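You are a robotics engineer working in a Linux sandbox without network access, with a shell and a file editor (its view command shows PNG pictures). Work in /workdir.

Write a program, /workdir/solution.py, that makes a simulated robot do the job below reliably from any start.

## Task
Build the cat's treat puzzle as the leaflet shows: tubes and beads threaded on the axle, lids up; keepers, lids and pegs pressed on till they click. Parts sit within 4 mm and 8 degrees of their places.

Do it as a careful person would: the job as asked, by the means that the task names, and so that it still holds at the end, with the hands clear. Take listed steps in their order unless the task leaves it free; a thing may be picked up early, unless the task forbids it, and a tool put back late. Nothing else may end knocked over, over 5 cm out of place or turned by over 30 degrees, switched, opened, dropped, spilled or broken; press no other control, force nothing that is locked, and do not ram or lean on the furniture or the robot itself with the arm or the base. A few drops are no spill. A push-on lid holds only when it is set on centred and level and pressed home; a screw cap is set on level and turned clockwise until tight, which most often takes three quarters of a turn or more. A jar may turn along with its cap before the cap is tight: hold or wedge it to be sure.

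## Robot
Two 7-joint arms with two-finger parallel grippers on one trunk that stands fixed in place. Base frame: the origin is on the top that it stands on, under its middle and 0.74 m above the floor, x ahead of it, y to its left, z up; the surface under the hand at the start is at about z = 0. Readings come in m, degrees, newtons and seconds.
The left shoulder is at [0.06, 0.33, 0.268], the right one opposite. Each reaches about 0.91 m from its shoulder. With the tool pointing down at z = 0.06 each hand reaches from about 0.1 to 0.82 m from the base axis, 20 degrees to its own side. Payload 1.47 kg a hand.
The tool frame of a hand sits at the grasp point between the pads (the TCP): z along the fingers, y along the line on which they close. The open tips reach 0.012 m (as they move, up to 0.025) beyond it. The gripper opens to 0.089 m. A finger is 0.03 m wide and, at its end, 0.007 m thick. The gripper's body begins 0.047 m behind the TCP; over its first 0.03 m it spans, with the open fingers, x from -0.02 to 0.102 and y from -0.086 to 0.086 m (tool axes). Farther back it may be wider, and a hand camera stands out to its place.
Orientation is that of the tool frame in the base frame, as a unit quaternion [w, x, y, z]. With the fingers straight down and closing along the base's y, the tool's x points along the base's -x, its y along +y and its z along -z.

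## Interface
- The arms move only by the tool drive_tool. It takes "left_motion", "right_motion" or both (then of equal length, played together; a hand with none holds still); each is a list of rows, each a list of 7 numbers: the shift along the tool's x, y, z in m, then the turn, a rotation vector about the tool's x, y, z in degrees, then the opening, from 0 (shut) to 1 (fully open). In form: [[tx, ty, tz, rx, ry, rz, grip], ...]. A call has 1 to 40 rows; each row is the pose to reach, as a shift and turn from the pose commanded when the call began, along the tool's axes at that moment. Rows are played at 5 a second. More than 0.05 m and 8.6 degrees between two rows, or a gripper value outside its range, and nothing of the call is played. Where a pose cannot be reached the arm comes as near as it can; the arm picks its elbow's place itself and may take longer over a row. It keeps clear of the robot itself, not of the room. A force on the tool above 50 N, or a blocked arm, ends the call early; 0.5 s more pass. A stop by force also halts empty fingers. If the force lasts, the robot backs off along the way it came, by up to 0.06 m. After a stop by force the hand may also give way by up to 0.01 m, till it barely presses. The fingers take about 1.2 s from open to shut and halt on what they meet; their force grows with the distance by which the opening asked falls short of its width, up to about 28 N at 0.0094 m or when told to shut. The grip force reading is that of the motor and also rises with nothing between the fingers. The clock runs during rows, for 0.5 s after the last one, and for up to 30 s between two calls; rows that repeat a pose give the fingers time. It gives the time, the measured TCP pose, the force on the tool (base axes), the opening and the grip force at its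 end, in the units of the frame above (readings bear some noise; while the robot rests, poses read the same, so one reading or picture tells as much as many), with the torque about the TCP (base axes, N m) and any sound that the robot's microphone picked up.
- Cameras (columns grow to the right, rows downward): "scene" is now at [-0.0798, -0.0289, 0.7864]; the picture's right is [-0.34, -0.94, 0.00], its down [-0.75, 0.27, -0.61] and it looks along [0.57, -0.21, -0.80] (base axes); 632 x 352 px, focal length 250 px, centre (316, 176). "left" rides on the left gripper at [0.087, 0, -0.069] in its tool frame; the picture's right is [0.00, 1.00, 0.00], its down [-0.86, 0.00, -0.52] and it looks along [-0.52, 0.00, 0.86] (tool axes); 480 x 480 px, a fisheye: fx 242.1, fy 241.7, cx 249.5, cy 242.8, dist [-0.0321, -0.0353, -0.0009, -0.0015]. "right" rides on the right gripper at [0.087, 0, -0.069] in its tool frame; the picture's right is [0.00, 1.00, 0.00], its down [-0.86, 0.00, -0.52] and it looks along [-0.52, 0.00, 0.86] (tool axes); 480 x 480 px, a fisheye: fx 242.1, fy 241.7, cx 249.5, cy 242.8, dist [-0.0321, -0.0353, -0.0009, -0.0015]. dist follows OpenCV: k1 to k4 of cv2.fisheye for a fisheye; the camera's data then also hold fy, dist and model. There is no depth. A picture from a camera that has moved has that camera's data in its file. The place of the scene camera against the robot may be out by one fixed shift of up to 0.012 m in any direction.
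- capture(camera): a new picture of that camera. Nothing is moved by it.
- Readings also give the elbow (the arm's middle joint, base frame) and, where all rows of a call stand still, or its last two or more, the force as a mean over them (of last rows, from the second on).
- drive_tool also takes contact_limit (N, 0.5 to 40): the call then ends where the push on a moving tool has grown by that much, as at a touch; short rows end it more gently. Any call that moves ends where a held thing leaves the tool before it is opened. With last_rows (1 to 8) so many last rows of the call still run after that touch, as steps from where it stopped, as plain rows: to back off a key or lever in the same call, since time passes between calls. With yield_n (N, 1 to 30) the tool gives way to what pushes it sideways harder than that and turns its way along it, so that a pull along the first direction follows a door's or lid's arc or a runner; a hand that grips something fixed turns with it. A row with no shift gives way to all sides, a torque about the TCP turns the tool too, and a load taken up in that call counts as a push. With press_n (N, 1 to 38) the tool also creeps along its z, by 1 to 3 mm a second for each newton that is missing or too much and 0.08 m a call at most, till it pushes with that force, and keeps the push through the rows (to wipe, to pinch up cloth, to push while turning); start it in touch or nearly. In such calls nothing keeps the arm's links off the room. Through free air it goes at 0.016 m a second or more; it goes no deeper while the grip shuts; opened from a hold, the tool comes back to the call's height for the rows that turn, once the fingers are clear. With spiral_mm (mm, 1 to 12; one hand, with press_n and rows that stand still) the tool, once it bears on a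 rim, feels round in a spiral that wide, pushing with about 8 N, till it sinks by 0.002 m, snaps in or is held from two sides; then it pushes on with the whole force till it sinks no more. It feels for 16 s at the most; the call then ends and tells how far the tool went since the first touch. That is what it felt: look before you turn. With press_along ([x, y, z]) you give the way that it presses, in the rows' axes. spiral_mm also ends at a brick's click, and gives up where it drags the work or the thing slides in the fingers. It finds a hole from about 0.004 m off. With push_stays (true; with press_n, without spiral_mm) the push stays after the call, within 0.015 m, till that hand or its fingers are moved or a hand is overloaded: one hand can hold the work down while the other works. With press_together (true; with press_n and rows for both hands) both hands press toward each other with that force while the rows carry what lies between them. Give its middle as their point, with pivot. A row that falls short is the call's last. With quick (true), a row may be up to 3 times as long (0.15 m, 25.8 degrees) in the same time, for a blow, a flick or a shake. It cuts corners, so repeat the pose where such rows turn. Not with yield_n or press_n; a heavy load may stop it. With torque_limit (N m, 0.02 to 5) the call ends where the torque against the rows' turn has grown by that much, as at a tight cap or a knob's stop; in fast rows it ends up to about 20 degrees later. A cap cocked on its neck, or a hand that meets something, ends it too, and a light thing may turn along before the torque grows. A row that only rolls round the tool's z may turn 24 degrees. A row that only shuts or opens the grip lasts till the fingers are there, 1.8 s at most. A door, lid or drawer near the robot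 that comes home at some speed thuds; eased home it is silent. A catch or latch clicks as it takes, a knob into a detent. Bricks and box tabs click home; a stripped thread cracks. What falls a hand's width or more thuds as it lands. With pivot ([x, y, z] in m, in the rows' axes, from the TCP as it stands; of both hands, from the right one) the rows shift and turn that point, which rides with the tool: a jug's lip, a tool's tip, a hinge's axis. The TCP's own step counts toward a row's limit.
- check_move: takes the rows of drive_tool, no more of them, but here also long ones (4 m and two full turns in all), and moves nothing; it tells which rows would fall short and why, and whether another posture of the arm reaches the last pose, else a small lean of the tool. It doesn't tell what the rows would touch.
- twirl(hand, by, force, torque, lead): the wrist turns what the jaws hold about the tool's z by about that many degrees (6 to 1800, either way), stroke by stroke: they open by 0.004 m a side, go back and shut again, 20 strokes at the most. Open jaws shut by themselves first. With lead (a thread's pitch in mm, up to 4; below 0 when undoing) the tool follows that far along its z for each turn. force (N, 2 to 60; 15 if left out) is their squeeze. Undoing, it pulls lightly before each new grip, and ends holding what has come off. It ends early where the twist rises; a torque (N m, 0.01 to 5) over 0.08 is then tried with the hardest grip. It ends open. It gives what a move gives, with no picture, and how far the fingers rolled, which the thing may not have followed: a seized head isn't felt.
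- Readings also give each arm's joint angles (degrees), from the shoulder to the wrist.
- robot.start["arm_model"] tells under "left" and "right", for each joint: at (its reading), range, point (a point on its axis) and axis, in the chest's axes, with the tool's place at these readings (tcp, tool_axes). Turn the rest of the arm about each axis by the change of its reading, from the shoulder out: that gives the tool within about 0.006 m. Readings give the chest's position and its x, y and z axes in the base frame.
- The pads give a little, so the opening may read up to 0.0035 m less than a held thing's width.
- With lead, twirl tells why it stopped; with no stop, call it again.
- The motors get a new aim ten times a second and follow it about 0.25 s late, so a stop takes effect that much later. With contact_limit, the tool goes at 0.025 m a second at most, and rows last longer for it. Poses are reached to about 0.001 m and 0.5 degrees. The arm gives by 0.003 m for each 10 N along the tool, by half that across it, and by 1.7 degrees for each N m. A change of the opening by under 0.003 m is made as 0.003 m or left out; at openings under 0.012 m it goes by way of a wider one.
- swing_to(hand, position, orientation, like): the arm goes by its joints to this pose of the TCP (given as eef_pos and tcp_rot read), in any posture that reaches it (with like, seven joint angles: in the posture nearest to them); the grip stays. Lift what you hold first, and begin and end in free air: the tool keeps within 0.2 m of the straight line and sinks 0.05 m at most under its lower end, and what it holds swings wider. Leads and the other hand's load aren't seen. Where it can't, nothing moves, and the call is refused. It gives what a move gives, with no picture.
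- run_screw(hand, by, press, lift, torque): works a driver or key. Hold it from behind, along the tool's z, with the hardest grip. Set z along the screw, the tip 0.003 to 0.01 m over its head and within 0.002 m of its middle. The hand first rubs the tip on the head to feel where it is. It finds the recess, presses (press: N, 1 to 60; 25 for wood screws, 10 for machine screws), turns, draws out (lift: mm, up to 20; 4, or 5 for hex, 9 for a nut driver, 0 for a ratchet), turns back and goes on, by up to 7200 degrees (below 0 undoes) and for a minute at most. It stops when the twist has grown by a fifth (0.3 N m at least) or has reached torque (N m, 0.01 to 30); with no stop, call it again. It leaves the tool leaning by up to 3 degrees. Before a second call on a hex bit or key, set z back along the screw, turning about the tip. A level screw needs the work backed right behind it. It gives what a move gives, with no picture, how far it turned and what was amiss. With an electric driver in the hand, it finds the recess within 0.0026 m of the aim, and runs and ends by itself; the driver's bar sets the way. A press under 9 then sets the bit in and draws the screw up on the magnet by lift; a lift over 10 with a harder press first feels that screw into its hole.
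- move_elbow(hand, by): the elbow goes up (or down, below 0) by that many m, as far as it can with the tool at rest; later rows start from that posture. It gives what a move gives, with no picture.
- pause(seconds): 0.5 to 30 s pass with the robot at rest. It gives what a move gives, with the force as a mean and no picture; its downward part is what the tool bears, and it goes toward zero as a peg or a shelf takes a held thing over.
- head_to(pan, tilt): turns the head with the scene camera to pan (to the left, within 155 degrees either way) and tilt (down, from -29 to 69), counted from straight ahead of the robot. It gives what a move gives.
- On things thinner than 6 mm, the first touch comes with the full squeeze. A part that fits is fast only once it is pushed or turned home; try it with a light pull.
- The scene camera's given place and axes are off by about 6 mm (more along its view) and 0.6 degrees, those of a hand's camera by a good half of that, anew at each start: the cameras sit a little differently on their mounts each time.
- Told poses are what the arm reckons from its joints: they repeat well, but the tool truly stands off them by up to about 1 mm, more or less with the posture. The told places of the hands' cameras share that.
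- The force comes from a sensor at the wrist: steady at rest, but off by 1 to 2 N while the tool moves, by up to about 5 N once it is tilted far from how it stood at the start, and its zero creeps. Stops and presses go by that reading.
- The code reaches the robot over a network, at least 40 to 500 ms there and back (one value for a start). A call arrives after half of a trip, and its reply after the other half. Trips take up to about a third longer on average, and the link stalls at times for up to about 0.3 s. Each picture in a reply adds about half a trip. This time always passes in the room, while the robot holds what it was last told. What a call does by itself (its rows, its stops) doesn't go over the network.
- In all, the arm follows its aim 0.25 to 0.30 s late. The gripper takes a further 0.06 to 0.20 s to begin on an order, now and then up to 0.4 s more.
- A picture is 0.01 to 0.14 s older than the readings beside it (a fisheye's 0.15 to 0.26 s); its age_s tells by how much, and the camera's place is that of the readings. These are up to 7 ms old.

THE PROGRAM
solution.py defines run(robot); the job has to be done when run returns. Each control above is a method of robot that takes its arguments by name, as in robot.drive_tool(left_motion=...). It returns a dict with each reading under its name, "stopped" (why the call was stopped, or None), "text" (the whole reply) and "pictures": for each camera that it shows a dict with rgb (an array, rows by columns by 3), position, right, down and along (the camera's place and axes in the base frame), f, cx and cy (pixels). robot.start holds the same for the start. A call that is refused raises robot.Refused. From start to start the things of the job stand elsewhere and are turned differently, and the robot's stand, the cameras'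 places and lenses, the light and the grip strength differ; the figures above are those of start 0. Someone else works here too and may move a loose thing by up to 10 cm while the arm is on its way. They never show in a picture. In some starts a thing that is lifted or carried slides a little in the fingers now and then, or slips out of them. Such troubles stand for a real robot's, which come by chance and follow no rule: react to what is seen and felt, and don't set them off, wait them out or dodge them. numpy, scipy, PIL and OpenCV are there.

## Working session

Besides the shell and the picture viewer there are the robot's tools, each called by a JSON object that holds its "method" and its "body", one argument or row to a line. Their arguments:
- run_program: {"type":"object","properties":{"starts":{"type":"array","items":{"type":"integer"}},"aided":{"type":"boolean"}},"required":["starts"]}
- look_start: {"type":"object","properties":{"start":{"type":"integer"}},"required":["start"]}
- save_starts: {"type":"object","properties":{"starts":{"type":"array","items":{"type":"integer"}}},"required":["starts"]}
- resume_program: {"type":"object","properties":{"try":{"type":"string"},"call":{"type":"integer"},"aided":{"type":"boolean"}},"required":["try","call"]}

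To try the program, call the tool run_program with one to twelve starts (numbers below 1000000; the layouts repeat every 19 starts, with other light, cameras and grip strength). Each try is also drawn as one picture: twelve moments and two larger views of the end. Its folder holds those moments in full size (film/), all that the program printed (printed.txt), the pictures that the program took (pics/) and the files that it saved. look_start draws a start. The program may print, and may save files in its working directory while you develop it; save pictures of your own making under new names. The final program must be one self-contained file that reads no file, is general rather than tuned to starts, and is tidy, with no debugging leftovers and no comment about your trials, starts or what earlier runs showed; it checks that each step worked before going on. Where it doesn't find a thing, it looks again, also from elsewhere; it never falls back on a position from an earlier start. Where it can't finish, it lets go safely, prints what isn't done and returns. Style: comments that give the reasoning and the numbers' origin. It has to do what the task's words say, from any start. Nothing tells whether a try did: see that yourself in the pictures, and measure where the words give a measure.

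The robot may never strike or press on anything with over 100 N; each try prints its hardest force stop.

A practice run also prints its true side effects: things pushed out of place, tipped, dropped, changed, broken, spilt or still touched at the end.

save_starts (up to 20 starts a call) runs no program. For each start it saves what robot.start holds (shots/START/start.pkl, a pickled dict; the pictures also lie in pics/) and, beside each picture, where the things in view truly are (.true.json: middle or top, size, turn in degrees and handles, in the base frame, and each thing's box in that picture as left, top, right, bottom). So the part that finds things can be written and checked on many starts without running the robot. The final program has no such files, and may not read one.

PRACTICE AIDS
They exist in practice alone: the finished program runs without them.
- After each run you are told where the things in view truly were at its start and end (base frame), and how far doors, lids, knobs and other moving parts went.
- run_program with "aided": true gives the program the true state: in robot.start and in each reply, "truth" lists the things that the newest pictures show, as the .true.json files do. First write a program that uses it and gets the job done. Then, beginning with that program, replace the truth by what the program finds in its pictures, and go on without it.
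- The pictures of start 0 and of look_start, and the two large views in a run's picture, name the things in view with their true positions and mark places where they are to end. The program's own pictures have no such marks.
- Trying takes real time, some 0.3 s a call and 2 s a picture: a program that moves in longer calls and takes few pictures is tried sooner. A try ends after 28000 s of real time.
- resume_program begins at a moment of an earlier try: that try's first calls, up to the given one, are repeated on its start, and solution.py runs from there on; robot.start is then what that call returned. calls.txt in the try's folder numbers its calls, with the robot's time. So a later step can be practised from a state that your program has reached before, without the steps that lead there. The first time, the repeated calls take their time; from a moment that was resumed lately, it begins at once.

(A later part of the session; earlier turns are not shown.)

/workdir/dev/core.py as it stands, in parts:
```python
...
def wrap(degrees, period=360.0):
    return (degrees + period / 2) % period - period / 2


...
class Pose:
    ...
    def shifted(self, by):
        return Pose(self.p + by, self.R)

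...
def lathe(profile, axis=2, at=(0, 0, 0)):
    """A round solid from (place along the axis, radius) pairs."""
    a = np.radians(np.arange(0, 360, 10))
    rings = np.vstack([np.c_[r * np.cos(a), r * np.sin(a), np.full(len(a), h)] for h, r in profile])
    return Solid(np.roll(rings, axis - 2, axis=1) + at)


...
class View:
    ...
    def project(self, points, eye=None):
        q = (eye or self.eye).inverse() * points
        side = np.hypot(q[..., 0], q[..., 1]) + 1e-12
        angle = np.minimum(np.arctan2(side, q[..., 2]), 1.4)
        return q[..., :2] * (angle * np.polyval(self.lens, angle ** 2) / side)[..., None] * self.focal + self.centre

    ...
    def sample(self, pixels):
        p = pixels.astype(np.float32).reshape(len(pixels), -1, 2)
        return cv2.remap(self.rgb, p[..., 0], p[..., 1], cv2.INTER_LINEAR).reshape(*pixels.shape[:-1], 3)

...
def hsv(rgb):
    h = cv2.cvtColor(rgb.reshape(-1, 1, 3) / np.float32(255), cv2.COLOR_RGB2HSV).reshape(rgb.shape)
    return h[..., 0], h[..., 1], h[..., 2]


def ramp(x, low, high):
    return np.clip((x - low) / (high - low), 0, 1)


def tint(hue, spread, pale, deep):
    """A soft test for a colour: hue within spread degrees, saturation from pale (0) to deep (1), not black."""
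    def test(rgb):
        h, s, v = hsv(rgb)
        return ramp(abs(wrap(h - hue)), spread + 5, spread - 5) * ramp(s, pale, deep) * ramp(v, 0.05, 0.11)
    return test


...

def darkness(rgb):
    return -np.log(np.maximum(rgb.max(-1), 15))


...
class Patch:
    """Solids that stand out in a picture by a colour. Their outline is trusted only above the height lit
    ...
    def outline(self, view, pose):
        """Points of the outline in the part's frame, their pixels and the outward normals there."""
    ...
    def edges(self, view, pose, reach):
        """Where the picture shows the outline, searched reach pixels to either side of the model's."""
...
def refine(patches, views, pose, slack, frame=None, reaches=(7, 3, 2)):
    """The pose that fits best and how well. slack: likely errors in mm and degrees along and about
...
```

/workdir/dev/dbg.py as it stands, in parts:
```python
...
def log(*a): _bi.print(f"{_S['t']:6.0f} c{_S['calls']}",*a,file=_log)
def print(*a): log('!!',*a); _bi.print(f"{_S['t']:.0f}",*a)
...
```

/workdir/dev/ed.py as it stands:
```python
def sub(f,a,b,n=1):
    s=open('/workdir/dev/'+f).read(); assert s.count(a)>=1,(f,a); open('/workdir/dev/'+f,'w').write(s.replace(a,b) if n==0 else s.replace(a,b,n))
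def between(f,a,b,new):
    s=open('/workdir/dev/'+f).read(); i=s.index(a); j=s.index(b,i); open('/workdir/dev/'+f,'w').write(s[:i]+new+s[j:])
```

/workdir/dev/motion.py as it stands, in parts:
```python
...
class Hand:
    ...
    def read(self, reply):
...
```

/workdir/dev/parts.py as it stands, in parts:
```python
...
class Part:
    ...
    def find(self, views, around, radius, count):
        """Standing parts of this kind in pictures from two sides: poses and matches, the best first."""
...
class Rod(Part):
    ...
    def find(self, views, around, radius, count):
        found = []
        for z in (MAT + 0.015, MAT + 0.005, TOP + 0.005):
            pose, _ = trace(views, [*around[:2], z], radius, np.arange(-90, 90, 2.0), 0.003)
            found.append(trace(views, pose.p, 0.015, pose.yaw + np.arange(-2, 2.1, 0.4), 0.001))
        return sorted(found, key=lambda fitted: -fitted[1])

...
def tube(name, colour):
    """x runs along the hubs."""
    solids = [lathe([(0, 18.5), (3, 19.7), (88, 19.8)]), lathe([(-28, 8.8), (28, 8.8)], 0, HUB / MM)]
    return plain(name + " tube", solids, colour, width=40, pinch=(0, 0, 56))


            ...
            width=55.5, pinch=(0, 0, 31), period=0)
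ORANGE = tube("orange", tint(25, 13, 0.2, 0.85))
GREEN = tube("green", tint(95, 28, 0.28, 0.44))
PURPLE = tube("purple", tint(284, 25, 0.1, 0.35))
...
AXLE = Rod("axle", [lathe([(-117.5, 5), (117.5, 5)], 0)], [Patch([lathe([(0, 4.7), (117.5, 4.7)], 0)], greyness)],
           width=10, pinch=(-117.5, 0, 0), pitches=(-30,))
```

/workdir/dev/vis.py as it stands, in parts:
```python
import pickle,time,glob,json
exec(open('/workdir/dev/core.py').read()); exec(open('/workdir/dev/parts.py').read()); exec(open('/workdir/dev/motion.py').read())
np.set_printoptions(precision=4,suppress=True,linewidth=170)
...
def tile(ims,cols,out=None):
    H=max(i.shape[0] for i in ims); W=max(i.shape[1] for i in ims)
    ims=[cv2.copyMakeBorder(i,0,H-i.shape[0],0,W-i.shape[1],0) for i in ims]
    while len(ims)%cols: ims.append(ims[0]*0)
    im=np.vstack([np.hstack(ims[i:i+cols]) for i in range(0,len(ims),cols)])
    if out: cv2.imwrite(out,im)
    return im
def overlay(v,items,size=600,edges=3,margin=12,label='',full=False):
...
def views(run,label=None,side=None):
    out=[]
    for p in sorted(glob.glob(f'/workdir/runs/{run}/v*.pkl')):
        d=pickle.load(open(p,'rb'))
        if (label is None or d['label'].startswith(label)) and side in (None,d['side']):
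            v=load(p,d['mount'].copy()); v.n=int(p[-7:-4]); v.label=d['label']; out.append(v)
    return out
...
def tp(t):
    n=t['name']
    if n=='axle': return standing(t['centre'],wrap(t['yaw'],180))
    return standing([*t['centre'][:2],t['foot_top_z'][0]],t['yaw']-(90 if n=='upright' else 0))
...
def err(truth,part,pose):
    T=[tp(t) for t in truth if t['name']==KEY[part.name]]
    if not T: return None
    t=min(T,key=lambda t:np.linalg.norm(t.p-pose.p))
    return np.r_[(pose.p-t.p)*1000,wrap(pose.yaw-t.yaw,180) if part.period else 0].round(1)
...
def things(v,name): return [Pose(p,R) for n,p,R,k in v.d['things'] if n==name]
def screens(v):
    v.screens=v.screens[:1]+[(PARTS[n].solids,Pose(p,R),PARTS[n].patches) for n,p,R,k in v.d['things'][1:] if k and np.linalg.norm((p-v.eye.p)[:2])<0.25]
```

View /workdir/runs/013_start9/film.png

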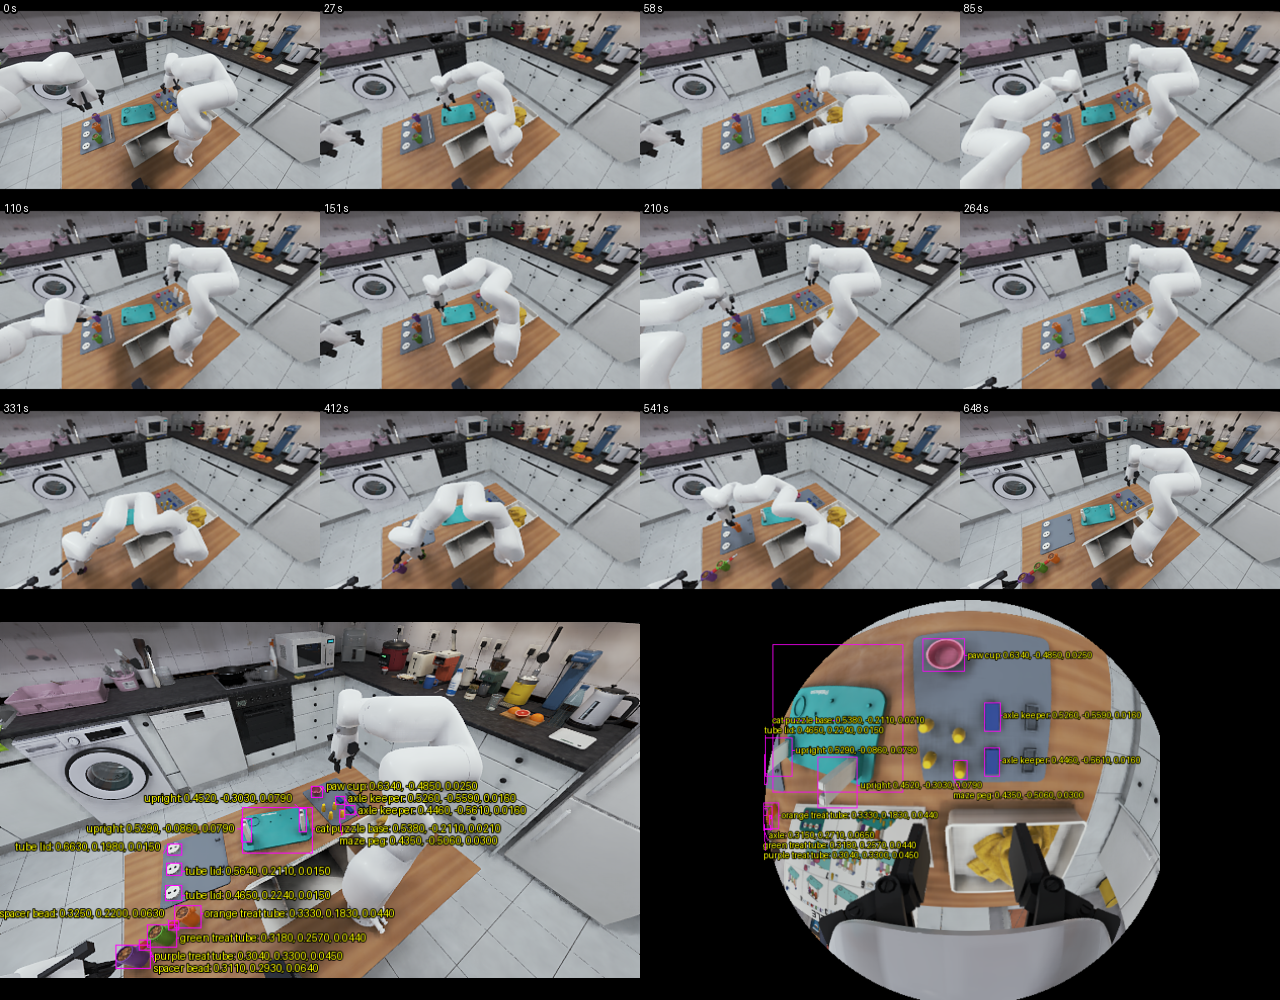

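```bash
cd /workdir/dev; for s in 5 14 15; do sed -n '/STEP 14/,$p' ../runs/013_start$s/log.txt | grep -E "fit|find|!!" | cut -c1-170 | head -8; done
cat > t27.py <<'E'
exec(open('vis.py').read())
ims=[]
for r in ('013_start5','013_start14','013_start15','013_start9'):
    V=[v for v in views(r,'sight_axle<thread_tube')][-2:]
    for v in V:
        screens(v); t=[tp(t) for t in v.truth if 'orange' in t['name']][0]
        ims.append(overlay(v,[(ORANGE.patches[0],t)],size=480,margin=35,label=r))
        pts,px,nr=ORANGE.patches[0].outline(v,t)
        for k in(-3,3):
            c=v.sample(px+k*nr); h,s,val=hsv(c); print(r,k,'h',np.percentile(h,[10,50,90]).round(),'s',np.percentile(s,[10,50,90]).round(2),'v',np.percentile(val,[10,50,90]).round(2))
tile(ims,4,'/workdir/v/a.png')
E
python t27.py
```

```text
   483 c269     fit check orange tube d [-0.4 -0.4  0. ] [0. 0. 1.] m 1.00 vs truth [ 0.4 -0.4  0.   1.4]
   508 c282     fit sight_axle orange tube d [-0.2  0.1  0. ] [ 0.   0.  -1.5] m 0.44 vs truth [ 0.2 -0.1  0.  -0.5]
   508 c282     fit sight_axle axle d [-0.   0.2  0.6] [0.1 0.  0.6] m 0.40 true z [0.057, 0.07] vs truth [-0.9  2.7 -0.2  1. ] tip [337.5 157.   62.6]
   508 c282 !! thread_tube: the axle's tip is not to be seen
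   517 c288     find orange tube
   524 c294     find orange tube
   532 c300     find orange tube
   541 c306     find orange tube
   488 c273     fit check orange tube d [-2.6 -0.9  0. ] [ 0.   0.  -0.5] m 0.99 vs truth [-0.7  0.4  0.  -0.7]
   512 c286     fit sight_axle orange tube d [-0.1 -0.2  0. ] [0.  0.  0.2] m 0.47 vs truth [-0.5 -0.7  0.   0.2]
   512 c286     fit sight_axle axle d [-1.4 -0.2 -0. ] [0.1 0.  0.4] m 0.39 true z [0.057, 0.073] vs truth [ 0.9  2.1 -3.3 -1.8] tip [346.7 208.1  62.2]
   512 c286 !! thread_tube: the axle's tip is not to be seen
   520 c292     find orange tube
   528 c298     find orange tube
   536 c304     find orange tube 0.44  [ 0.1 -0.9  0.   0.8]
   545 c310     find orange tube
   511 c275     fit check orange tube d [-0.1 -0.1  0. ] [ 0.   0.  -3.7] m 1.00 vs truth [-0.8 -0.4  0.  -3.6]
   538 c288     fit sight_axle orange tube d [-0.4  0.1  0. ] [0.  0.  3.2] m 0.40 vs truth [-0.8 -0.1  0.   0.2]
   538 c288     fit sight_axle axle d [ 0.1  0.  -0.1] [0.1 0.  0.4] m 0.44 true z [0.056, 0.073] vs truth [-1.   1.8 -0.5  0.7] tip [337.8 157.4  62.8]
   546 c294     find orange tube
   555 c300     find orange tube
   563 c306     find orange tube
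   572 c312     find orange tube
   572 c312 !! thread_tube: not found: orange tube
013_start5 -3 h [22. 24. 29.] s [0.68 0.78 0.84] v [0.51 0.65 0.78]
013_start5 3 h [24. 25. 27.] s [0.49 0.52 0.56] v [0.33 0.49 0.58]
013_start5 -3 h [22. 23. 28.] s [0.72 0.79 0.83] v [0.58 0.68 0.83]
013_start5 3 h [24. 26. 27.] s [0.51 0.54 0.62] v [0.28 0.47 0.58]
013_start14 -3 h [22. 25. 28.] s [0.6  0.76 0.83] v [0.5  0.62 0.74]
013_start14 3 h [24. 25. 28.] s [0.47 0.51 0.57] v [0.33 0.45 0.53]
013_start14 -3 h [23. 24. 31.] s [0.69 0.79 0.86] v [0.4  0.6  0.75]
013_start14 3 h [25. 26. 28.] s [0.49 0.51 0.55] v [0.28 0.44 0.54]
013_start15 -3 h [22. 26. 32.] s [0.56 0.74 0.83] v [0.59 0.75 0.92]
013_start15 3 h [25. 26. 28.] s [0.45 0.5  0.56] v [0.39 0.62 0.72]
013_start15 -3 h [23. 25. 31.] s [0.67 0.78 0.92] v [0.49 0.73 0.85]
013_start15 3 h [25. 26. 27.] s [0.49 0.52 0.57] v [0.32 0.54 0.65]
013_start9 -3 h [21. 24. 26.] s [0.57 0.74 0.8 ] v [0.59 0.68 0.79]
013_start9 3 h [24. 25. 26.] s [0.42 0.45 0.49] v [0.39 0.51 0.61]
013_start9 -3 h [21. 24. 27.] s [0.58 0.77 0.89] v [0.42 0.62 0.78]
013_start9 3 h [24. 26. 27.] s [0.42 0.48 0.54] v [0.31 0.48 0.59]
```

View /workdir/v/a.png

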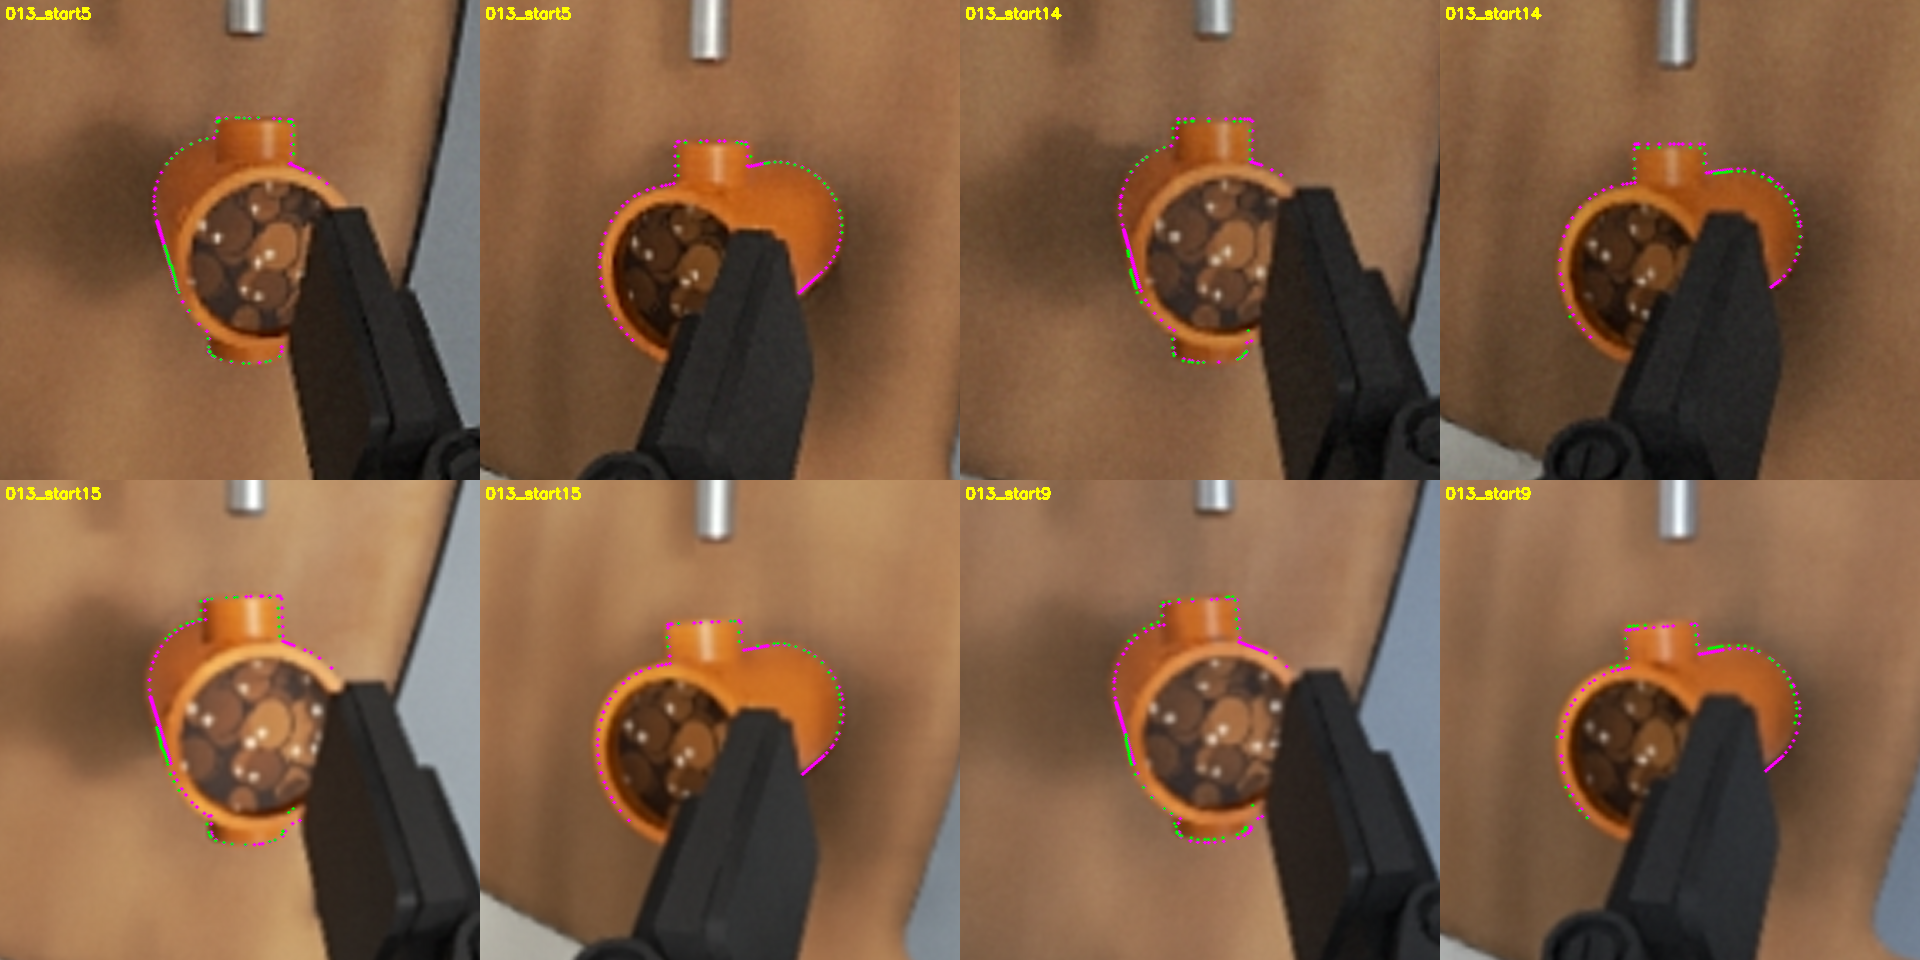

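```bash
cd /workdir/dev; for s in 5 14 15; do echo == $s; sed -n '/STEP 9/,$p' ../runs/013_start$s/log.txt | awk '/steer/{n++; if(n<=3||f)print substr($0,1,90); next} {n=0} /STEP|axle d|rod|load|truth (purple|green)/{print}' | grep -v steer | cut -c1-170 | head -44; grep -c steer ../runs/013_start$s/log.txt;  done
```

```text
== 5
   206 c104 STEP 9 present_axle
   212 c107       truth purple treat tube [0.342, 0.14, 0.044] yaw 98.0 tilt 0
   212 c107     rod m 1.42 true z [0.018, 0.028] vs truth [3.9 0.3 0.  0.5]
   238 c119     fit sight_axle axle d [-0.9  6.6  1.7] [0.1 0.  0.3] m 0.56 true z [0.063, 0.074] vs truth [-0.5  2.3  1.3  0.3] tip [332.6 196.7  70.4]
   240 c120 STEP 10 thread_tube purple tube 
   247 c126     fit sight_axle axle d [-0.5 -0.  -1.5] [ 0.2  0.  -0.8] m 0.56 true z [0.06, 0.071] vs truth [-0.6  2.7 -0.4  0.1] tip [330.9 189.6  65.8]
   262 c136       truth purple treat tube [0.338, 0.144, 0.044] yaw 98.0 tilt 0
   262 c136     load purple tube slid [0. 0. 0.] refit [ 1.4 -9.3  2.3] m 0.32 vs truth [0.1 0.2 0.3 1.2]
   262 c136     fit thread axle d [ 0.6 -1.   0. ] [ 0. -0. -0.] m 0.84 true z [0.06, 0.071] vs truth [-0.1  1.6 -0.4  0.1] tip [331.4 188.6  65.8]
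   291 c157 STEP 11 thread_bead
   294 c160       truth purple treat tube [0.319, 0.264, 0.044] yaw 99.0 tilt 0
   298 c163     fit sight_axle axle d [-0.9  0.6 -1.3] [0.2 0.  0.4] m 0.57 true z [0.06, 0.07] vs truth [-0.9  2.2 -0.7  0.4] tip [331.3 189.3  64. ]
   307 c167       truth purple treat tube [0.318, 0.272, 0.044] yaw 99.0 tilt 0
   325 c174     load bead slid [0. 0. 0.] refit [ 0.3 -1.4 -0. ] m 0.89 vs truth [-0.4  0.2  0.3  0. ]
   325 c174     fit thread axle d [-0.  0.  0.] [-0.  0.  0.] m 0.00 true z [0.06, 0.07] vs truth [-0.9  2.2 -0.7  0.4] tip [331.3 189.3  64. ]
   345 c188 STEP 12 thread_tube green tube 
   373 c201       truth green treat tube [0.342, 0.141, 0.044] yaw 97.0 tilt 0
   376 c204     fit sight_axle axle d [ 0.6  0.4 -0.9] [-0. -0. -0.] m 0.54 true z [0.059, 0.07] vs truth [-0.3  2.6 -0.6  0.4] tip [331.9 189.6  63.1]
   391 c214       truth green treat tube [0.339, 0.144, 0.044] yaw 100.0 tilt 0
   391 c214     load green tube slid [0. 0. 0.] refit [-0.2 -0.   0.9] m 0.69 vs truth [ 0.2  0.2  0.1 -0.6]
   391 c214     fit thread axle d [ 0.2 -1.2 -0. ] [-0. -0. -0.] m 0.81 true z [0.059, 0.07] vs truth [-0.1  1.3 -0.6  0.4] tip [332.1 188.4  63.1]
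   420 c235 STEP 13 thread_bead
   424 c238       truth green treat tube [0.32, 0.262, 0.044] yaw 100.0 tilt 0
   424 c238       truth purple treat tube [0.308, 0.337, 0.044] yaw 100.0 tilt 0
   428 c241     fit sight_axle axle d [-0.9  1.1 -1.2] [-0. -0.  0.] m 0.60 true z [0.059, 0.07] vs truth [-1.1  2.4 -1.8  0.4] tip [331.2 189.5  62. ]
   453 c251     load bead slid [0. 0. 0.] refit [ 0.3 -2.  -0.2] m 0.82 vs truth [0.2 0.4 0.  0. ]
   453 c251     fit thread axle d [-0.  0.  0.] [-0.  0. -0.] m 0.00 true z [0.058, 0.07] vs truth [-1.1  2.4 -1.8  0.4] tip [331.2 189.5  62. ]
   472 c265 STEP 14 advance_axle
   476 c266 STEP 15 thread_tube orange tube 
   483 c269       truth green treat tube [0.321, 0.255, 0.044] yaw 99.0 tilt 0
   483 c269       truth purple treat tube [0.309, 0.329, 0.044] yaw 99.0 tilt 0
   508 c282     fit sight_axle axle d [-0.   0.2  0.6] [0.1 0.  0.6] m 0.40 true z [0.057, 0.07] vs truth [-0.9  2.7 -0.2  1. ] tip [337.5 157.   62.6]
54
== 14
   213 c109 STEP 9 present_axle
   219 c112       truth purple treat tube [0.349, 0.19, 0.044] yaw 100.0 tilt 0
   219 c112     rod m 1.42 true z [0.018, 0.028] vs truth [4.7 1.  0.  0.2]
   244 c124     fit sight_axle axle d [-2.3  6.  -0. ] [ 0.1  0.  -0.7] m 0.46 true z [0.061, 0.073] vs truth [-1.7  2.1  0.1 -1. ] tip [336.7 246.   67.8]
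   246 c125 STEP 10 thread_tube purple tube 
   253 c131     fit sight_axle axle d [-0.6  0.5 -0.9] [0.1 0.  0.6] m 0.55 true z [0.062, 0.073] vs truth [-2.1  2.4 -1.4  0.3] tip [340.  240.8  67. ]
   267 c141       truth purple treat tube [0.348, 0.196, 0.045] yaw 100.0 tilt 0
   267 c141     load purple tube slid [0. 0. 0.] refit [ 0.9 -4.8  2.8] m 0.39 vs truth [-0.  -0.7  0.5  0.1]
   267 c141     fit thread axle d [ 0.7 -1.5  0. ] [-0. -0.  0.] m 0.91 true z [0.062, 0.073] vs truth [-1.3  0.9 -1.3  0.3] tip [340.7 239.3  67. ]
   297 c162 STEP 11 thread_bead
   300 c165       truth purple treat tube [0.329, 0.312, 0.044] yaw 101.0 tilt 1
   304 c168     fit sight_axle axle d [-0.4  1.1 -1.8] [0.  0.  0.1] m 0.57 true z [0.059, 0.073] vs truth [-1.7  1.9 -1.1 -0.6] tip [340.5 240.4  65.2]
   330 c178       truth purple treat tube [0.327, 0.324, 0.044] yaw 101.0 tilt 1
   330 c178     load bead slid [0. 0. 0.] refit [ 0.2 -1.4 -0.2] m 0.72 vs truth [-0.5  0.1  0.2  0. ]
   330 c178     fit thread axle d [-0.  0.  0.] [ 0. -0.  0.] m 0.00 true z [0.059, 0.073] vs truth [-1.7  1.9 -1.1 -0.6] tip [340.5 240.4  65.2]
   349 c192 STEP 12 thread_tube green tube 
   377 c205       truth green treat tube [0.349, 0.192, 0.044] yaw 96.0 tilt 0
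   377 c205       truth purple treat tube [0.326, 0.33, 0.044] yaw 101.0 tilt 1
   381 c208       truth purple treat tube [0.325, 0.334, 0.044] yaw 101.0 tilt 1
   381 c208     fit sight_axle axle d [ 6.2  1.2 -2.8] [-0.1 -0.  -3. ] m 0.41 true z [0.059, 0.072] vs truth [ 4.5  3.1 -2.9 -3.6] tip [340.6 240.6  62.8]
   384 c211       truth purple treat tube [0.324, 0.337, 0.044] yaw 101.0 tilt 1
   395 c218       truth green treat tube [0.346, 0.196, 0.044] yaw 97.0 tilt 0
   395 c218       truth purple treat tube [0.324, 0.341, 0.044] yaw 101.0 tilt 1
   395 c218     load green tube slid [0. 0. 0.] refit [ 0.2 -2.8 -9.6] m 0.64 vs truth [-0.1 -0.4  0.3  0.4]
   395 c218     fit thread axle d [ 0.7 -1.3  0. ] [0. 0. 0.] m 0.73 true z [0.058, 0.072] vs truth [ 5.2  1.8 -2.8 -3.6] tip [341.2 239.2  62.8]
   425 c239 STEP 13 thread_bead
   428 c242       truth green treat tube [0.328, 0.312, 0.044] yaw 100.0 tilt 1
   428 c242       truth purple treat tube [0.315, 0.386, 0.045] yaw 101.0 tilt 1
   432 c245     fit sight_axle axle d [-3.2  1.  -0.6] [0. 0. 1.] m 0.65 true z [0.059, 0.072] vs truth [ 1.9  2.8 -3.4 -2.6] tip [340.1 240.5  62.2]
   457 c255     load bead slid [0. 0. 0.] refit [-0.2 -0.6  0.3] m 0.49 vs truth [-0.3  0.3 -0.   0. ]
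   457 c255     fit thread axle d [0. 0. 0.] [ 0. -0. -0.] m 0.00 true z [0.058, 0.072] vs truth [ 1.9  2.8 -3.4 -2.6] tip [340.1 240.5  62.2]
   477 c269 STEP 14 advance_axle
   480 c270 STEP 15 thread_tube orange tube 
   488 c273       truth green treat tube [0.334, 0.286, 0.044] yaw 101.0 tilt 0
   488 c273       truth purple treat tube [0.32, 0.36, 0.045] yaw 101.0 tilt 1
   512 c286     fit sight_axle axle d [-1.4 -0.2 -0. ] [0.1 0.  0.4] m 0.39 true z [0.057, 0.073] vs truth [ 0.9  2.1 -3.3 -1.8] tip [346.7 208.1  62.2]
54
== 15
   215 c105 STEP 9 present_axle
   222 c108       truth purple treat tube [0.34, 0.139, 0.044] yaw 100.0 tilt 0
   222 c108     rod m 1.35 true z [0.018, 0.028] vs truth [16.5 -1.9  0.   0.2]
   225 c111     rod m 1.41 true z [0.018, 0.028] vs truth [4.8 0.4 0.  0.2]
   229 c114     rod m 1.41 true z [0.018, 0.028] vs truth [2.1 0.8 0.  0.2]
   255 c126     fit sight_axle axle d [-0.9  4.5 -1. ] [ 0.3  0.  -0.3] m 0.67 true z [0.061, 0.072] vs truth [-1.1  2.8  0.  -0.1] tip [329.2 194.1  66.4]
   256 c127 STEP 10 thread_tube purple tube 
   264 c133     fit sight_axle axle d [-0.3 -0.  -0.4] [ 0.1  0.  -0. ] m 0.55 true z [0.062, 0.073] vs truth [-0.7  2.8 -0.6 -0.2] tip [330.4 190.1  66.5]
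   280 c143       truth purple treat tube [0.338, 0.145, 0.045] yaw 101.0 tilt 0
   280 c143     load purple tube slid [0. 0. 0.] refit [ 0.9 -6.8  0.9] m 0.27 vs truth [-0.1  0.3  0.2 -0.9]
   280 c143     fit thread axle d [ 0.9 -1.6  0. ] [0. 0. 0.] m 0.87 true z [0.062, 0.073] vs truth [ 0.2  1.3 -0.6 -0.2] tip [331.3 188.5  66.5]
   311 c164 STEP 11 thread_bead
   315 c167       truth purple treat tube [0.317, 0.266, 0.044] yaw 99.0 tilt 0
   319 c170       truth purple treat tube [0.317, 0.27, 0.044] yaw 99.0 tilt 0
   319 c170     fit sight_axle axle d [-0.9  1.  -2.3] [ 0.1  0.  -0. ] m 0.53 true z [0.058, 0.072] vs truth [-0.7  2.3 -0.8 -0.2] tip [330.3 189.5  63.9]
   326 c173       truth purple treat tube [0.315, 0.278, 0.044] yaw 100.0 tilt 0
   345 c180       truth purple treat tube [0.313, 0.289, 0.044] yaw 100.0 tilt 0
   345 c180     load bead slid [0. 0. 0.] refit [ 0.1 -1.4 -0.3] m 0.89 vs truth [0.2 0.6 0.2 0. ]
   345 c180     fit thread axle d [-0.  0.  0.] [ 0. -0. -0.] m 0.00 true z [0.058, 0.072] vs truth [-0.7  2.3 -0.8 -0.2] tip [330.3 189.5  63.9]
   366 c194 STEP 12 thread_tube green tube 
   374 c197       truth purple treat tube [0.312, 0.3, 0.044] yaw 100.0 tilt 1
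   395 c207       truth green treat tube [0.34, 0.141, 0.044] yaw 103.0 tilt 0
   395 c207       truth purple treat tube [0.31, 0.309, 0.044] yaw 100.0 tilt 1
   399 c210       truth purple treat tube [0.309, 0.313, 0.044] yaw 100.0 tilt 1
   399 c210     fit sight_axle axle d [ 1.5 -0.3  2.5] [0.4 0.1 0.5] m 0.56 true z [0.057, 0.072] vs truth [0.8 2.  1.6 0.3] tip [332.9 189.4  65.5]
   403 c213       truth purple treat tube [0.309, 0.316, 0.044] yaw 100.0 tilt 1
   414 c220       truth green treat tube [0.342, 0.145, 0.045] yaw 101.0 tilt 0
   414 c220     load green tube slid [0. 0. 0.] refit [-0.1 -0.2  0.6] m 0.66 vs truth [-0.1 -0.4 -0.3 -0.5]
   414 c220     fit thread axle d [-1.  -0.4 -0. ] [ 0. -0.  0.] m 0.99 true z [0.056, 0.072] vs truth [-0.2  1.6  2.6  0.3] tip [331.9 189.   65.5]
   446 c241 STEP 13 thread_bead
   450 c244       truth green treat tube [0.319, 0.261, 0.044] yaw 100.0 tilt 0
   450 c244       truth purple treat tube [0.305, 0.335, 0.045] yaw 100.0 tilt 1
   453 c247     fit sight_axle axle d [-0.5  0.8 -3.7] [ 0.   0.  -0.2] m 0.55 true z [0.058, 0.072] vs truth [-0.7  2.4 -2.1  0.2] tip [331.  189.7  61.7]
   479 c257     load bead slid [0. 0. 0.] refit [ 0.  -0.8 -0.2] m 0.83 vs truth [-0.2  0.5  0.4  0. ]
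   479 c257     fit thread axle d [-0.  0.  0.] [0. 0. 0.] m 0.00 true z [0.058, 0.072] vs truth [-0.7  2.4 -2.1  0.2] tip [331.  189.7  61.7]
   500 c271 STEP 14 advance_axle
   504 c272 STEP 15 thread_tube orange tube 
   511 c275       truth green treat tube [0.322, 0.243, 0.044] yaw 100.0 tilt 1
   538 c288     fit sight_axle axle d [ 0.1  0.  -0.1] [0.1 0.  0.4] m 0.44 true z [0.056, 0.073] vs truth [-1.   1.8 -0.5  0.7] tip [337.8 157.4  62.8]
   581 c318       truth purple treat tube [0.308, 0.318, 0.045] yaw 100.0 tilt 2
54
```

```bash
cd /workdir/dev; cat > /tmp/e.py <<'E'
exec(open('/workdir/dev/ed.py').read())
sub('core.py','''def darkness(rgb):''','''def orangeness(rgb):
    """Orange plastic has the hue of the wooden top, but is deeper and brighter: twice as much of both together."""
    h, s, v = hsv(rgb)
    return ramp(abs(wrap(h - 25)), 20, 10) * np.log(np.maximum(s * s * v / 0.08, 1)) / 0.8


def darkness(rgb):''')
sub('parts.py','tube("orange", tint(25, 13, 0.2, 0.85))','tube("orange", orangeness)')
E
python /tmp/e.py
cat > t28.py <<'E'
exec(open('vis.py').read())
ims=[]
for r in ('013_start5','013_start14','013_start15','013_start9'):
    V=views(r,'sight_axle<thread_tube')[-2:]
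    for v in V: screens(v)
    t=[tp(t) for t in v.truth if 'orange' in t['name']][0]
    p,m=refine(ORANGE.patches,V,t.shifted([.002,.002,0]),(4,4,0,0,0,6),reaches=(9,4,2)); print(r,m,err(v.truth,ORANGE,p))
    S=views(r,'overlook<survey')
    for k in range(0,len(S)-1,2):
        if any('orange' in t['name'] for t in S[k].truth) and (S[k].d['side']=='left' or S[k].n>30) and k<12:
            t0=[tp(t) for t in S[k].truth if 'orange' in t['name']][0]
            print('   ',S[k].n,[(round(m,2),err(S[k].truth,ORANGE,p)) for p,m in ORANGE.find(S[k:k+2],t0.p+[.03,.02,0],0.22,4)])
    a=things(v,'axle')[0]
    for v in V: ims.append(overlay(v,[(AXLE.patches[0],a)],size=480,margin=20,label=r))
tile(ims,4,'/workdir/v/a.png')
E
python t28.py
```

```text
013_start5 0.9844559585492227 [ 0.3 -0.4  0.  -0.7]
    15 [(np.float64(0.95), array([0.7, 0.1, 0. , 0.7])), (np.float64(0.13), array([-155.2, -102.6,    0. ,  -76. ])), (np.float64(0.12), array([-117.6,  154.3,    0. ,  -51.7])), (np.float64(0.07), array([   6.2, -122.9,    0. ,   -3.3]))]
    50 [(np.float64(0.97), array([ 0.8,  0.3,  0. , -0.6])), (np.float64(0.18), array([ 94.9, -98.8,   8. , -42.2])), (np.float64(0.12), array([-10.9, -61.8,   0. , -44.1])), (np.float64(0.04), array([-116.8,  -15.9,    0. ,   80. ]))]
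    52 [(np.float64(0.99), array([0.8, 0.2, 0. , 0.2])), (np.float64(0.11), array([-39.3,  46.2,   0. , -47.4])), (np.float64(0.09), array([ 130.9, -130.8,    0. ,   16.2])), (np.float64(0.06), array([  24.9, -129.7,    0. ,   58.7]))]
    54 [(np.float64(0.97), array([ 0.8, -0.1,  0. ,  0.5])), (np.float64(0.95), array([ 0.8, -0.1,  0. ,  0.5])), (np.float64(0.22), array([125.7, -99.5,   8. , -61.6])), (np.float64(0.1), array([  18.7, -135. ,    0. ,   31.8]))]
    56 [(np.float64(0.94), array([1. , 0.3, 0. , 0.1])), (np.float64(0.1), array([ 46.2, -48.6,   8. ,  21.8])), (np.float64(0.08), array([-52. , -94.2,   0. , -78.5])), (np.float64(0.08), array([-182.2,  -32.4,    0. ,  -43.6]))]
013_start14 0.983957219251337 [-0.4 -0.8  0.   0.2]
    17 [(np.float64(0.92), array([ 2.2,  1.4,  0. , -0.1])), (np.float64(0.25), array([ -96.6, -120.3,    0. ,   58.1])), (np.float64(0.1), array([-157.5,  135.3,    0. ,  -46.2])), (np.float64(0.03), array([-146.6, -115.7,    0. ,  -59.2]))]
    52 [(np.float64(0.93), array([ 0.2, -0.9, -0. ,  0.7])), (np.float64(0.22), array([ 100.3, -120.3,    8. ,  -41.5])), (np.float64(0.1), array([-10.9, -58.2,   0. , -57.6])), (np.float64(0.09), array([-129.9,  -36.4,    8. ,   10.8]))]
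    54 [(np.float64(0.99), array([ 0.1, -0.7,  0. ,  0.3])), (np.float64(0.99), array([ 0.2, -0.8,  0. ,  0.2])), (np.float64(0.23), array([-0.1, 36.4,  0. , 44.9])), (np.float64(0.12), array([  38.2, -114.2,    0. ,  -17.4]))]
    56 [(np.float64(0.96), array([ 0. , -1. ,  0. ,  0.1])), (np.float64(0.95), array([ 0.1, -1.1,  0. ,  0.4])), (np.float64(0.1), array([-51.8,   2.7,   0. , -68.5])), (np.float64(0.06), array([-165.1,   44.7,    0. ,  -46.3]))]
013_start15 0.9802955665024631 [-0.9 -0.1  0.  -0. ]
    15 [(np.float64(0.99), array([0.3, 0.7, 0. , 0.1])), (np.float64(0.19), array([  58.5, -128.4,    0. ,  -16.5])), (np.float64(0.19), array([-126.4, -100.8,    0. ,    0.1])), (np.float64(0.1), array([ -71.9, -105.1,    0. ,   51.3]))]
    52 [(np.float64(0.93), array([-0.6,  0.9,  0. ,  0.6])), (np.float64(0.26), array([  94.4, -100.3,    8. ,  -83.6])), (np.float64(0.17), array([ -2.7, -41.7,   0. ,  -7.4])), (np.float64(0.07), array([-110.7,  -18.9,    0. ,  -40.6]))]
    54 [(np.float64(0.65), array([-0.7,  0.2,  0. , 20.5])), (np.float64(0.14), array([  39. , -119.7,    0. ,   10.5])), (np.float64(0.11), array([ 139.5, -103.2,    8. ,  -64.6])), (np.float64(0.09), array([ 170.5, -105. ,    8. ,  -72.6]))]
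    56 [(np.float64(0.99), array([-0.5,  0.1,  0. ,  0.6])), (np.float64(0.21), array([ 128.8, -105.9,    8. ,  -59.1])), (np.float64(0.16), array([  32.5, -140.5,    8. ,   -4.3])), (np.float64(0.07), array([-64. , -15.4,   0. ,   6.1]))]
    58 [(np.float64(0.96), array([-0.6,  0.5,  0. ,  0.8])), (np.float64(0.14), array([ 73.8, -95.2,   8. , -14.9])), (np.float64(0.09), array([-31.1, -78.4,   0. ,  31.4])), (np.float64(0.07), array([-178.2,  -30.5,    8. ,   75.9]))]
013_start9 0.9790575916230366 [-1.   0.6  0.  -0.8]
    17 [(np.float64(0.89), array([-0.1, -0.4,  0. , -0. ])), (np.float64(0.15), array([-154.5,   77.3,    0. ,  -83.2])), (np.float64(0.12), array([  70.3, -130.3,    0. ,    4.3])), (np.float64(0.08), array([  -5.2, -118.6,    0. ,   53.6]))]
```

View /workdir/v/a.png

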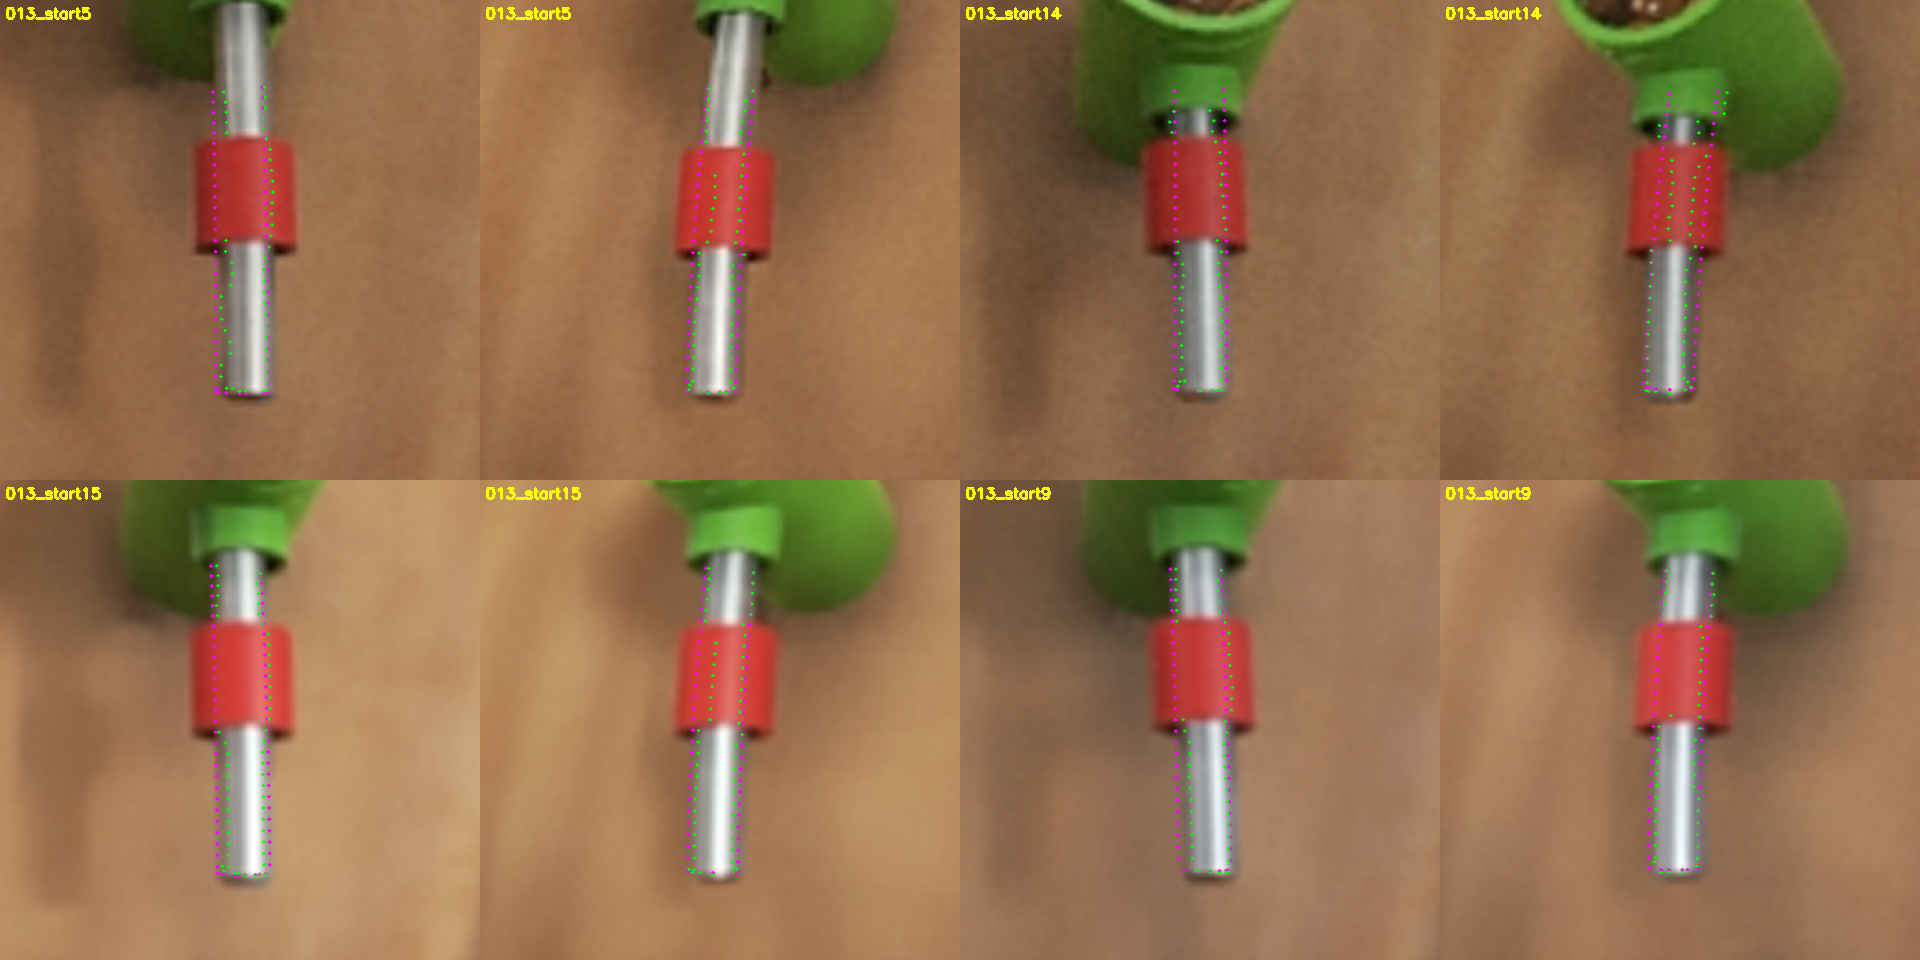

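```bash
cd /workdir/dev; cat > t29.py <<'E'
exec(open('vis.py').read())
D=[]
for r in ('013_start5','013_start14','013_start15','013_start9'):
    S=views(r,'sight_axle<thread_tube'); A=views(r,'approach<take<thread_tube')
    for k,(name,part) in enumerate((('purple',PURPLE),('green',GREEN),('orange',ORANGE))):
        V=S[2*k:2*k+2]+A[k:k+1]
        t=[tp(t) for t in V[0].truth if name in t['name']][0]
        p,m=refine(part.patches,V,t,(4,4,0,0,0,6),reaches=(4,2))
        body=Patch(part.solids[:1],part.patches[0].colour)
        out=[]
        for h in (63,64,65,66):
            P=Patch([part.solids[0],lathe([(-28,8.8),(28,8.8)],0,(0,0,h))],part.patches[0].colour)
            e=[]
            for v in V:
                pts,px,nr,n=P.edges(v,p,2); sel=abs(pts[:,0])>0.0205
                e+=list(((v.project(p*pts)-px)*nr).sum(1)[sel])
            out.append(np.mean(np.minimum(np.abs(e),1.5)))
        print(r,name,round(m,2),np.round(out,2))
ims=[]
for r in ('013_start5','013_start14','013_start15','013_start9'):
    V=views(r,'thread<')
    for v in V[1:3]:
        im=v.rgb.astype(np.uint8)[:,:,::-1].copy(); ims.append(im)
tile(ims,4,'/workdir/v/a.png')
E
python t29.py; grep -A4 "fit thread axle" ../runs/013_start15/log.txt | cut -c1-150
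```

```text
013_start5 purple 0.62 [0.45 0.28 0.34 0.51]
013_start5 green 0.93 [0.34 0.25 0.25 0.39]
013_start5 orange 0.99 [0.39 0.32 0.3  0.43]
013_start14 purple 0.64 [0.4  0.27 0.28 0.44]
013_start14 green 0.9 [0.32 0.23 0.29 0.45]
013_start14 orange 0.98 [0.31 0.18 0.22 0.35]
013_start15 purple 0.63 [0.52 0.34 0.38 0.54]
013_start15 green 0.92 [0.59 0.41 0.24 0.3 ]
013_start15 orange 0.98 [0.4  0.3  0.21 0.27]
013_start9 purple 0.87 [0.3  0.14 0.2  0.35]
013_start9 green 0.97 [0.42 0.24 0.25 0.36]
013_start9 orange 0.98 [0.55 0.38 0.24 0.27]
   280 c143     fit thread axle d [ 0.9 -1.6  0. ] [0. 0. 0.] m 0.87 true z [0.062, 0.073] vs truth [ 0.2  1.3 -0.6 -0.2] tip [331.3 188.5  66.5]
   284 c146      steer [337.  156.6  56.4] lag [-0.4  1.7  0.6] F [ 0.2 -0.2 -1.1] M [0.7 0.4 0.2] FL [ 0.3  0.  -0.3]
   285 c147      steer [335.9 162.6  57. ] lag [-0.1  0.6 -0. ] F [ 0.4 -0.7 -0.8] M [0.7 0.4 0.1] FL [ 0.   0.6 -0.7]
   287 c148      steer [335.6 165.   57.1] lag [-0.3  0.7 -0.1] F [ 0.  -0.2 -0.5] M [1.2 0.2 0.1] FL [ 0.  -0.1 -1. ]
   288 c149      steer [334.8 167.1  56.3] lag [0.1 1.  0.7] F [ 0.1 -0.1 -0.4] M [0.7 0.2 0. ] FL [ 0.   0.  -0.9]
--
   345 c180     fit thread axle d [-0.  0.  0.] [ 0. -0. -0.] m 0.00 true z [0.058, 0.072] vs truth [-0.7  2.3 -0.8 -0.2] tip [330.3 189.5  63.9]
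   350 c183      steer [336.5 156.6  70.8] lag [-0.6 -0.1  0. ] F [-0.1 -0.6 -0.9] M [1.6 0.2 0. ] FL [ 0.6 -0.1 -0.8]
   351 c184      steer [335.5 161.4  71. ] lag [-0.5  0.  -0.2] F [-0.2 -0.7 -1.1] M [ 1.9  0.1 -0.2] FL [ 0.6 -0.1 -0.6]
   353 c185      steer [335.2 163.7  70.8] lag [-0.6  0.2  0. ] F [ 0.1 -1.  -0.7] M [1.9 0.3 0.1] FL [ 0.7 -0.1 -0.6]
   354 c186      steer [334.9 166.2  71. ] lag [-0.7  0.1 -0.2] F [ 0.  -0.6 -0.7] M [1.6 0.3 0.1] FL [ 0.7 -0.1 -0.7]
--
   414 c220     fit thread axle d [-1.  -0.4 -0. ] [ 0. -0.  0.] m 0.99 true z [0.056, 0.072] vs truth [-0.2  1.6  2.6  0.3] tip [331.9 189.   65.5]
   419 c223      steer [337.7 157.8  56.3] lag [ 0.   0.1 -0.2] F [-0.3 -0.1 -0.6] M [ 0.5 -0.2  0. ] FL [ 0.8 -0.1 -1.2]
   420 c224      steer [336.8 162.   56. ] lag [0.  0.8 0.1] F [ 0.2 -2.1 -0.5] M [0.5 0.  0.1] FL [ 0.4  1.3 -0.5]
   422 c225      steer [336.3 165.6  55.8] lag [ 0.1 -0.3  0.3] F [-0.5  0.3 -0.5] M [0.6 0.  0.1] FL [ 0.9 -0.4 -0.6]
   423 c226      steer [335.9 167.6  56. ] lag [0.  0.1 0.1] F [-0.3 -0.5 -0.4] M [0.3 0.1 0.2] FL [ 0.7  0.1 -0.8]
--
   479 c257     fit thread axle d [-0.  0.  0.] [0. 0. 0.] m 0.00 true z [0.058, 0.072] vs truth [-0.7  2.4 -2.1  0.2] tip [331.  189.7  61.7]
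   484 c260      steer [337.7 156.5  68.6] lag [-0.9  0.7 -0.1] F [-0.5 -0.4 -0.7] M [ 1.4 -0.2 -0.4] FL [ 0.4 -0.1 -1.3]
   485 c261      steer [336.3 162.1  68.8] lag [-0.4  0.  -0.3] F [-0.4 -0.5 -0.5] M [ 1.4 -0.1 -0.3] FL [ 0.6 -0.4 -1.3]
   487 c262      steer [335.7 164.5  68.4] lag [-0.2  0.1  0.1] F [-0.7 -0.6 -0.6] M [ 1.6 -0.4 -0.7] FL [ 0.6 -0.3 -1.2]
   488 c263      steer [335.3 166.8  68.4] lag [-0.2  0.3  0.1] F [-0.4 -0.4 -0.5] M [ 1.3 -0.2 -0.3] FL [ 0.5 -0.3 -1.2]
```

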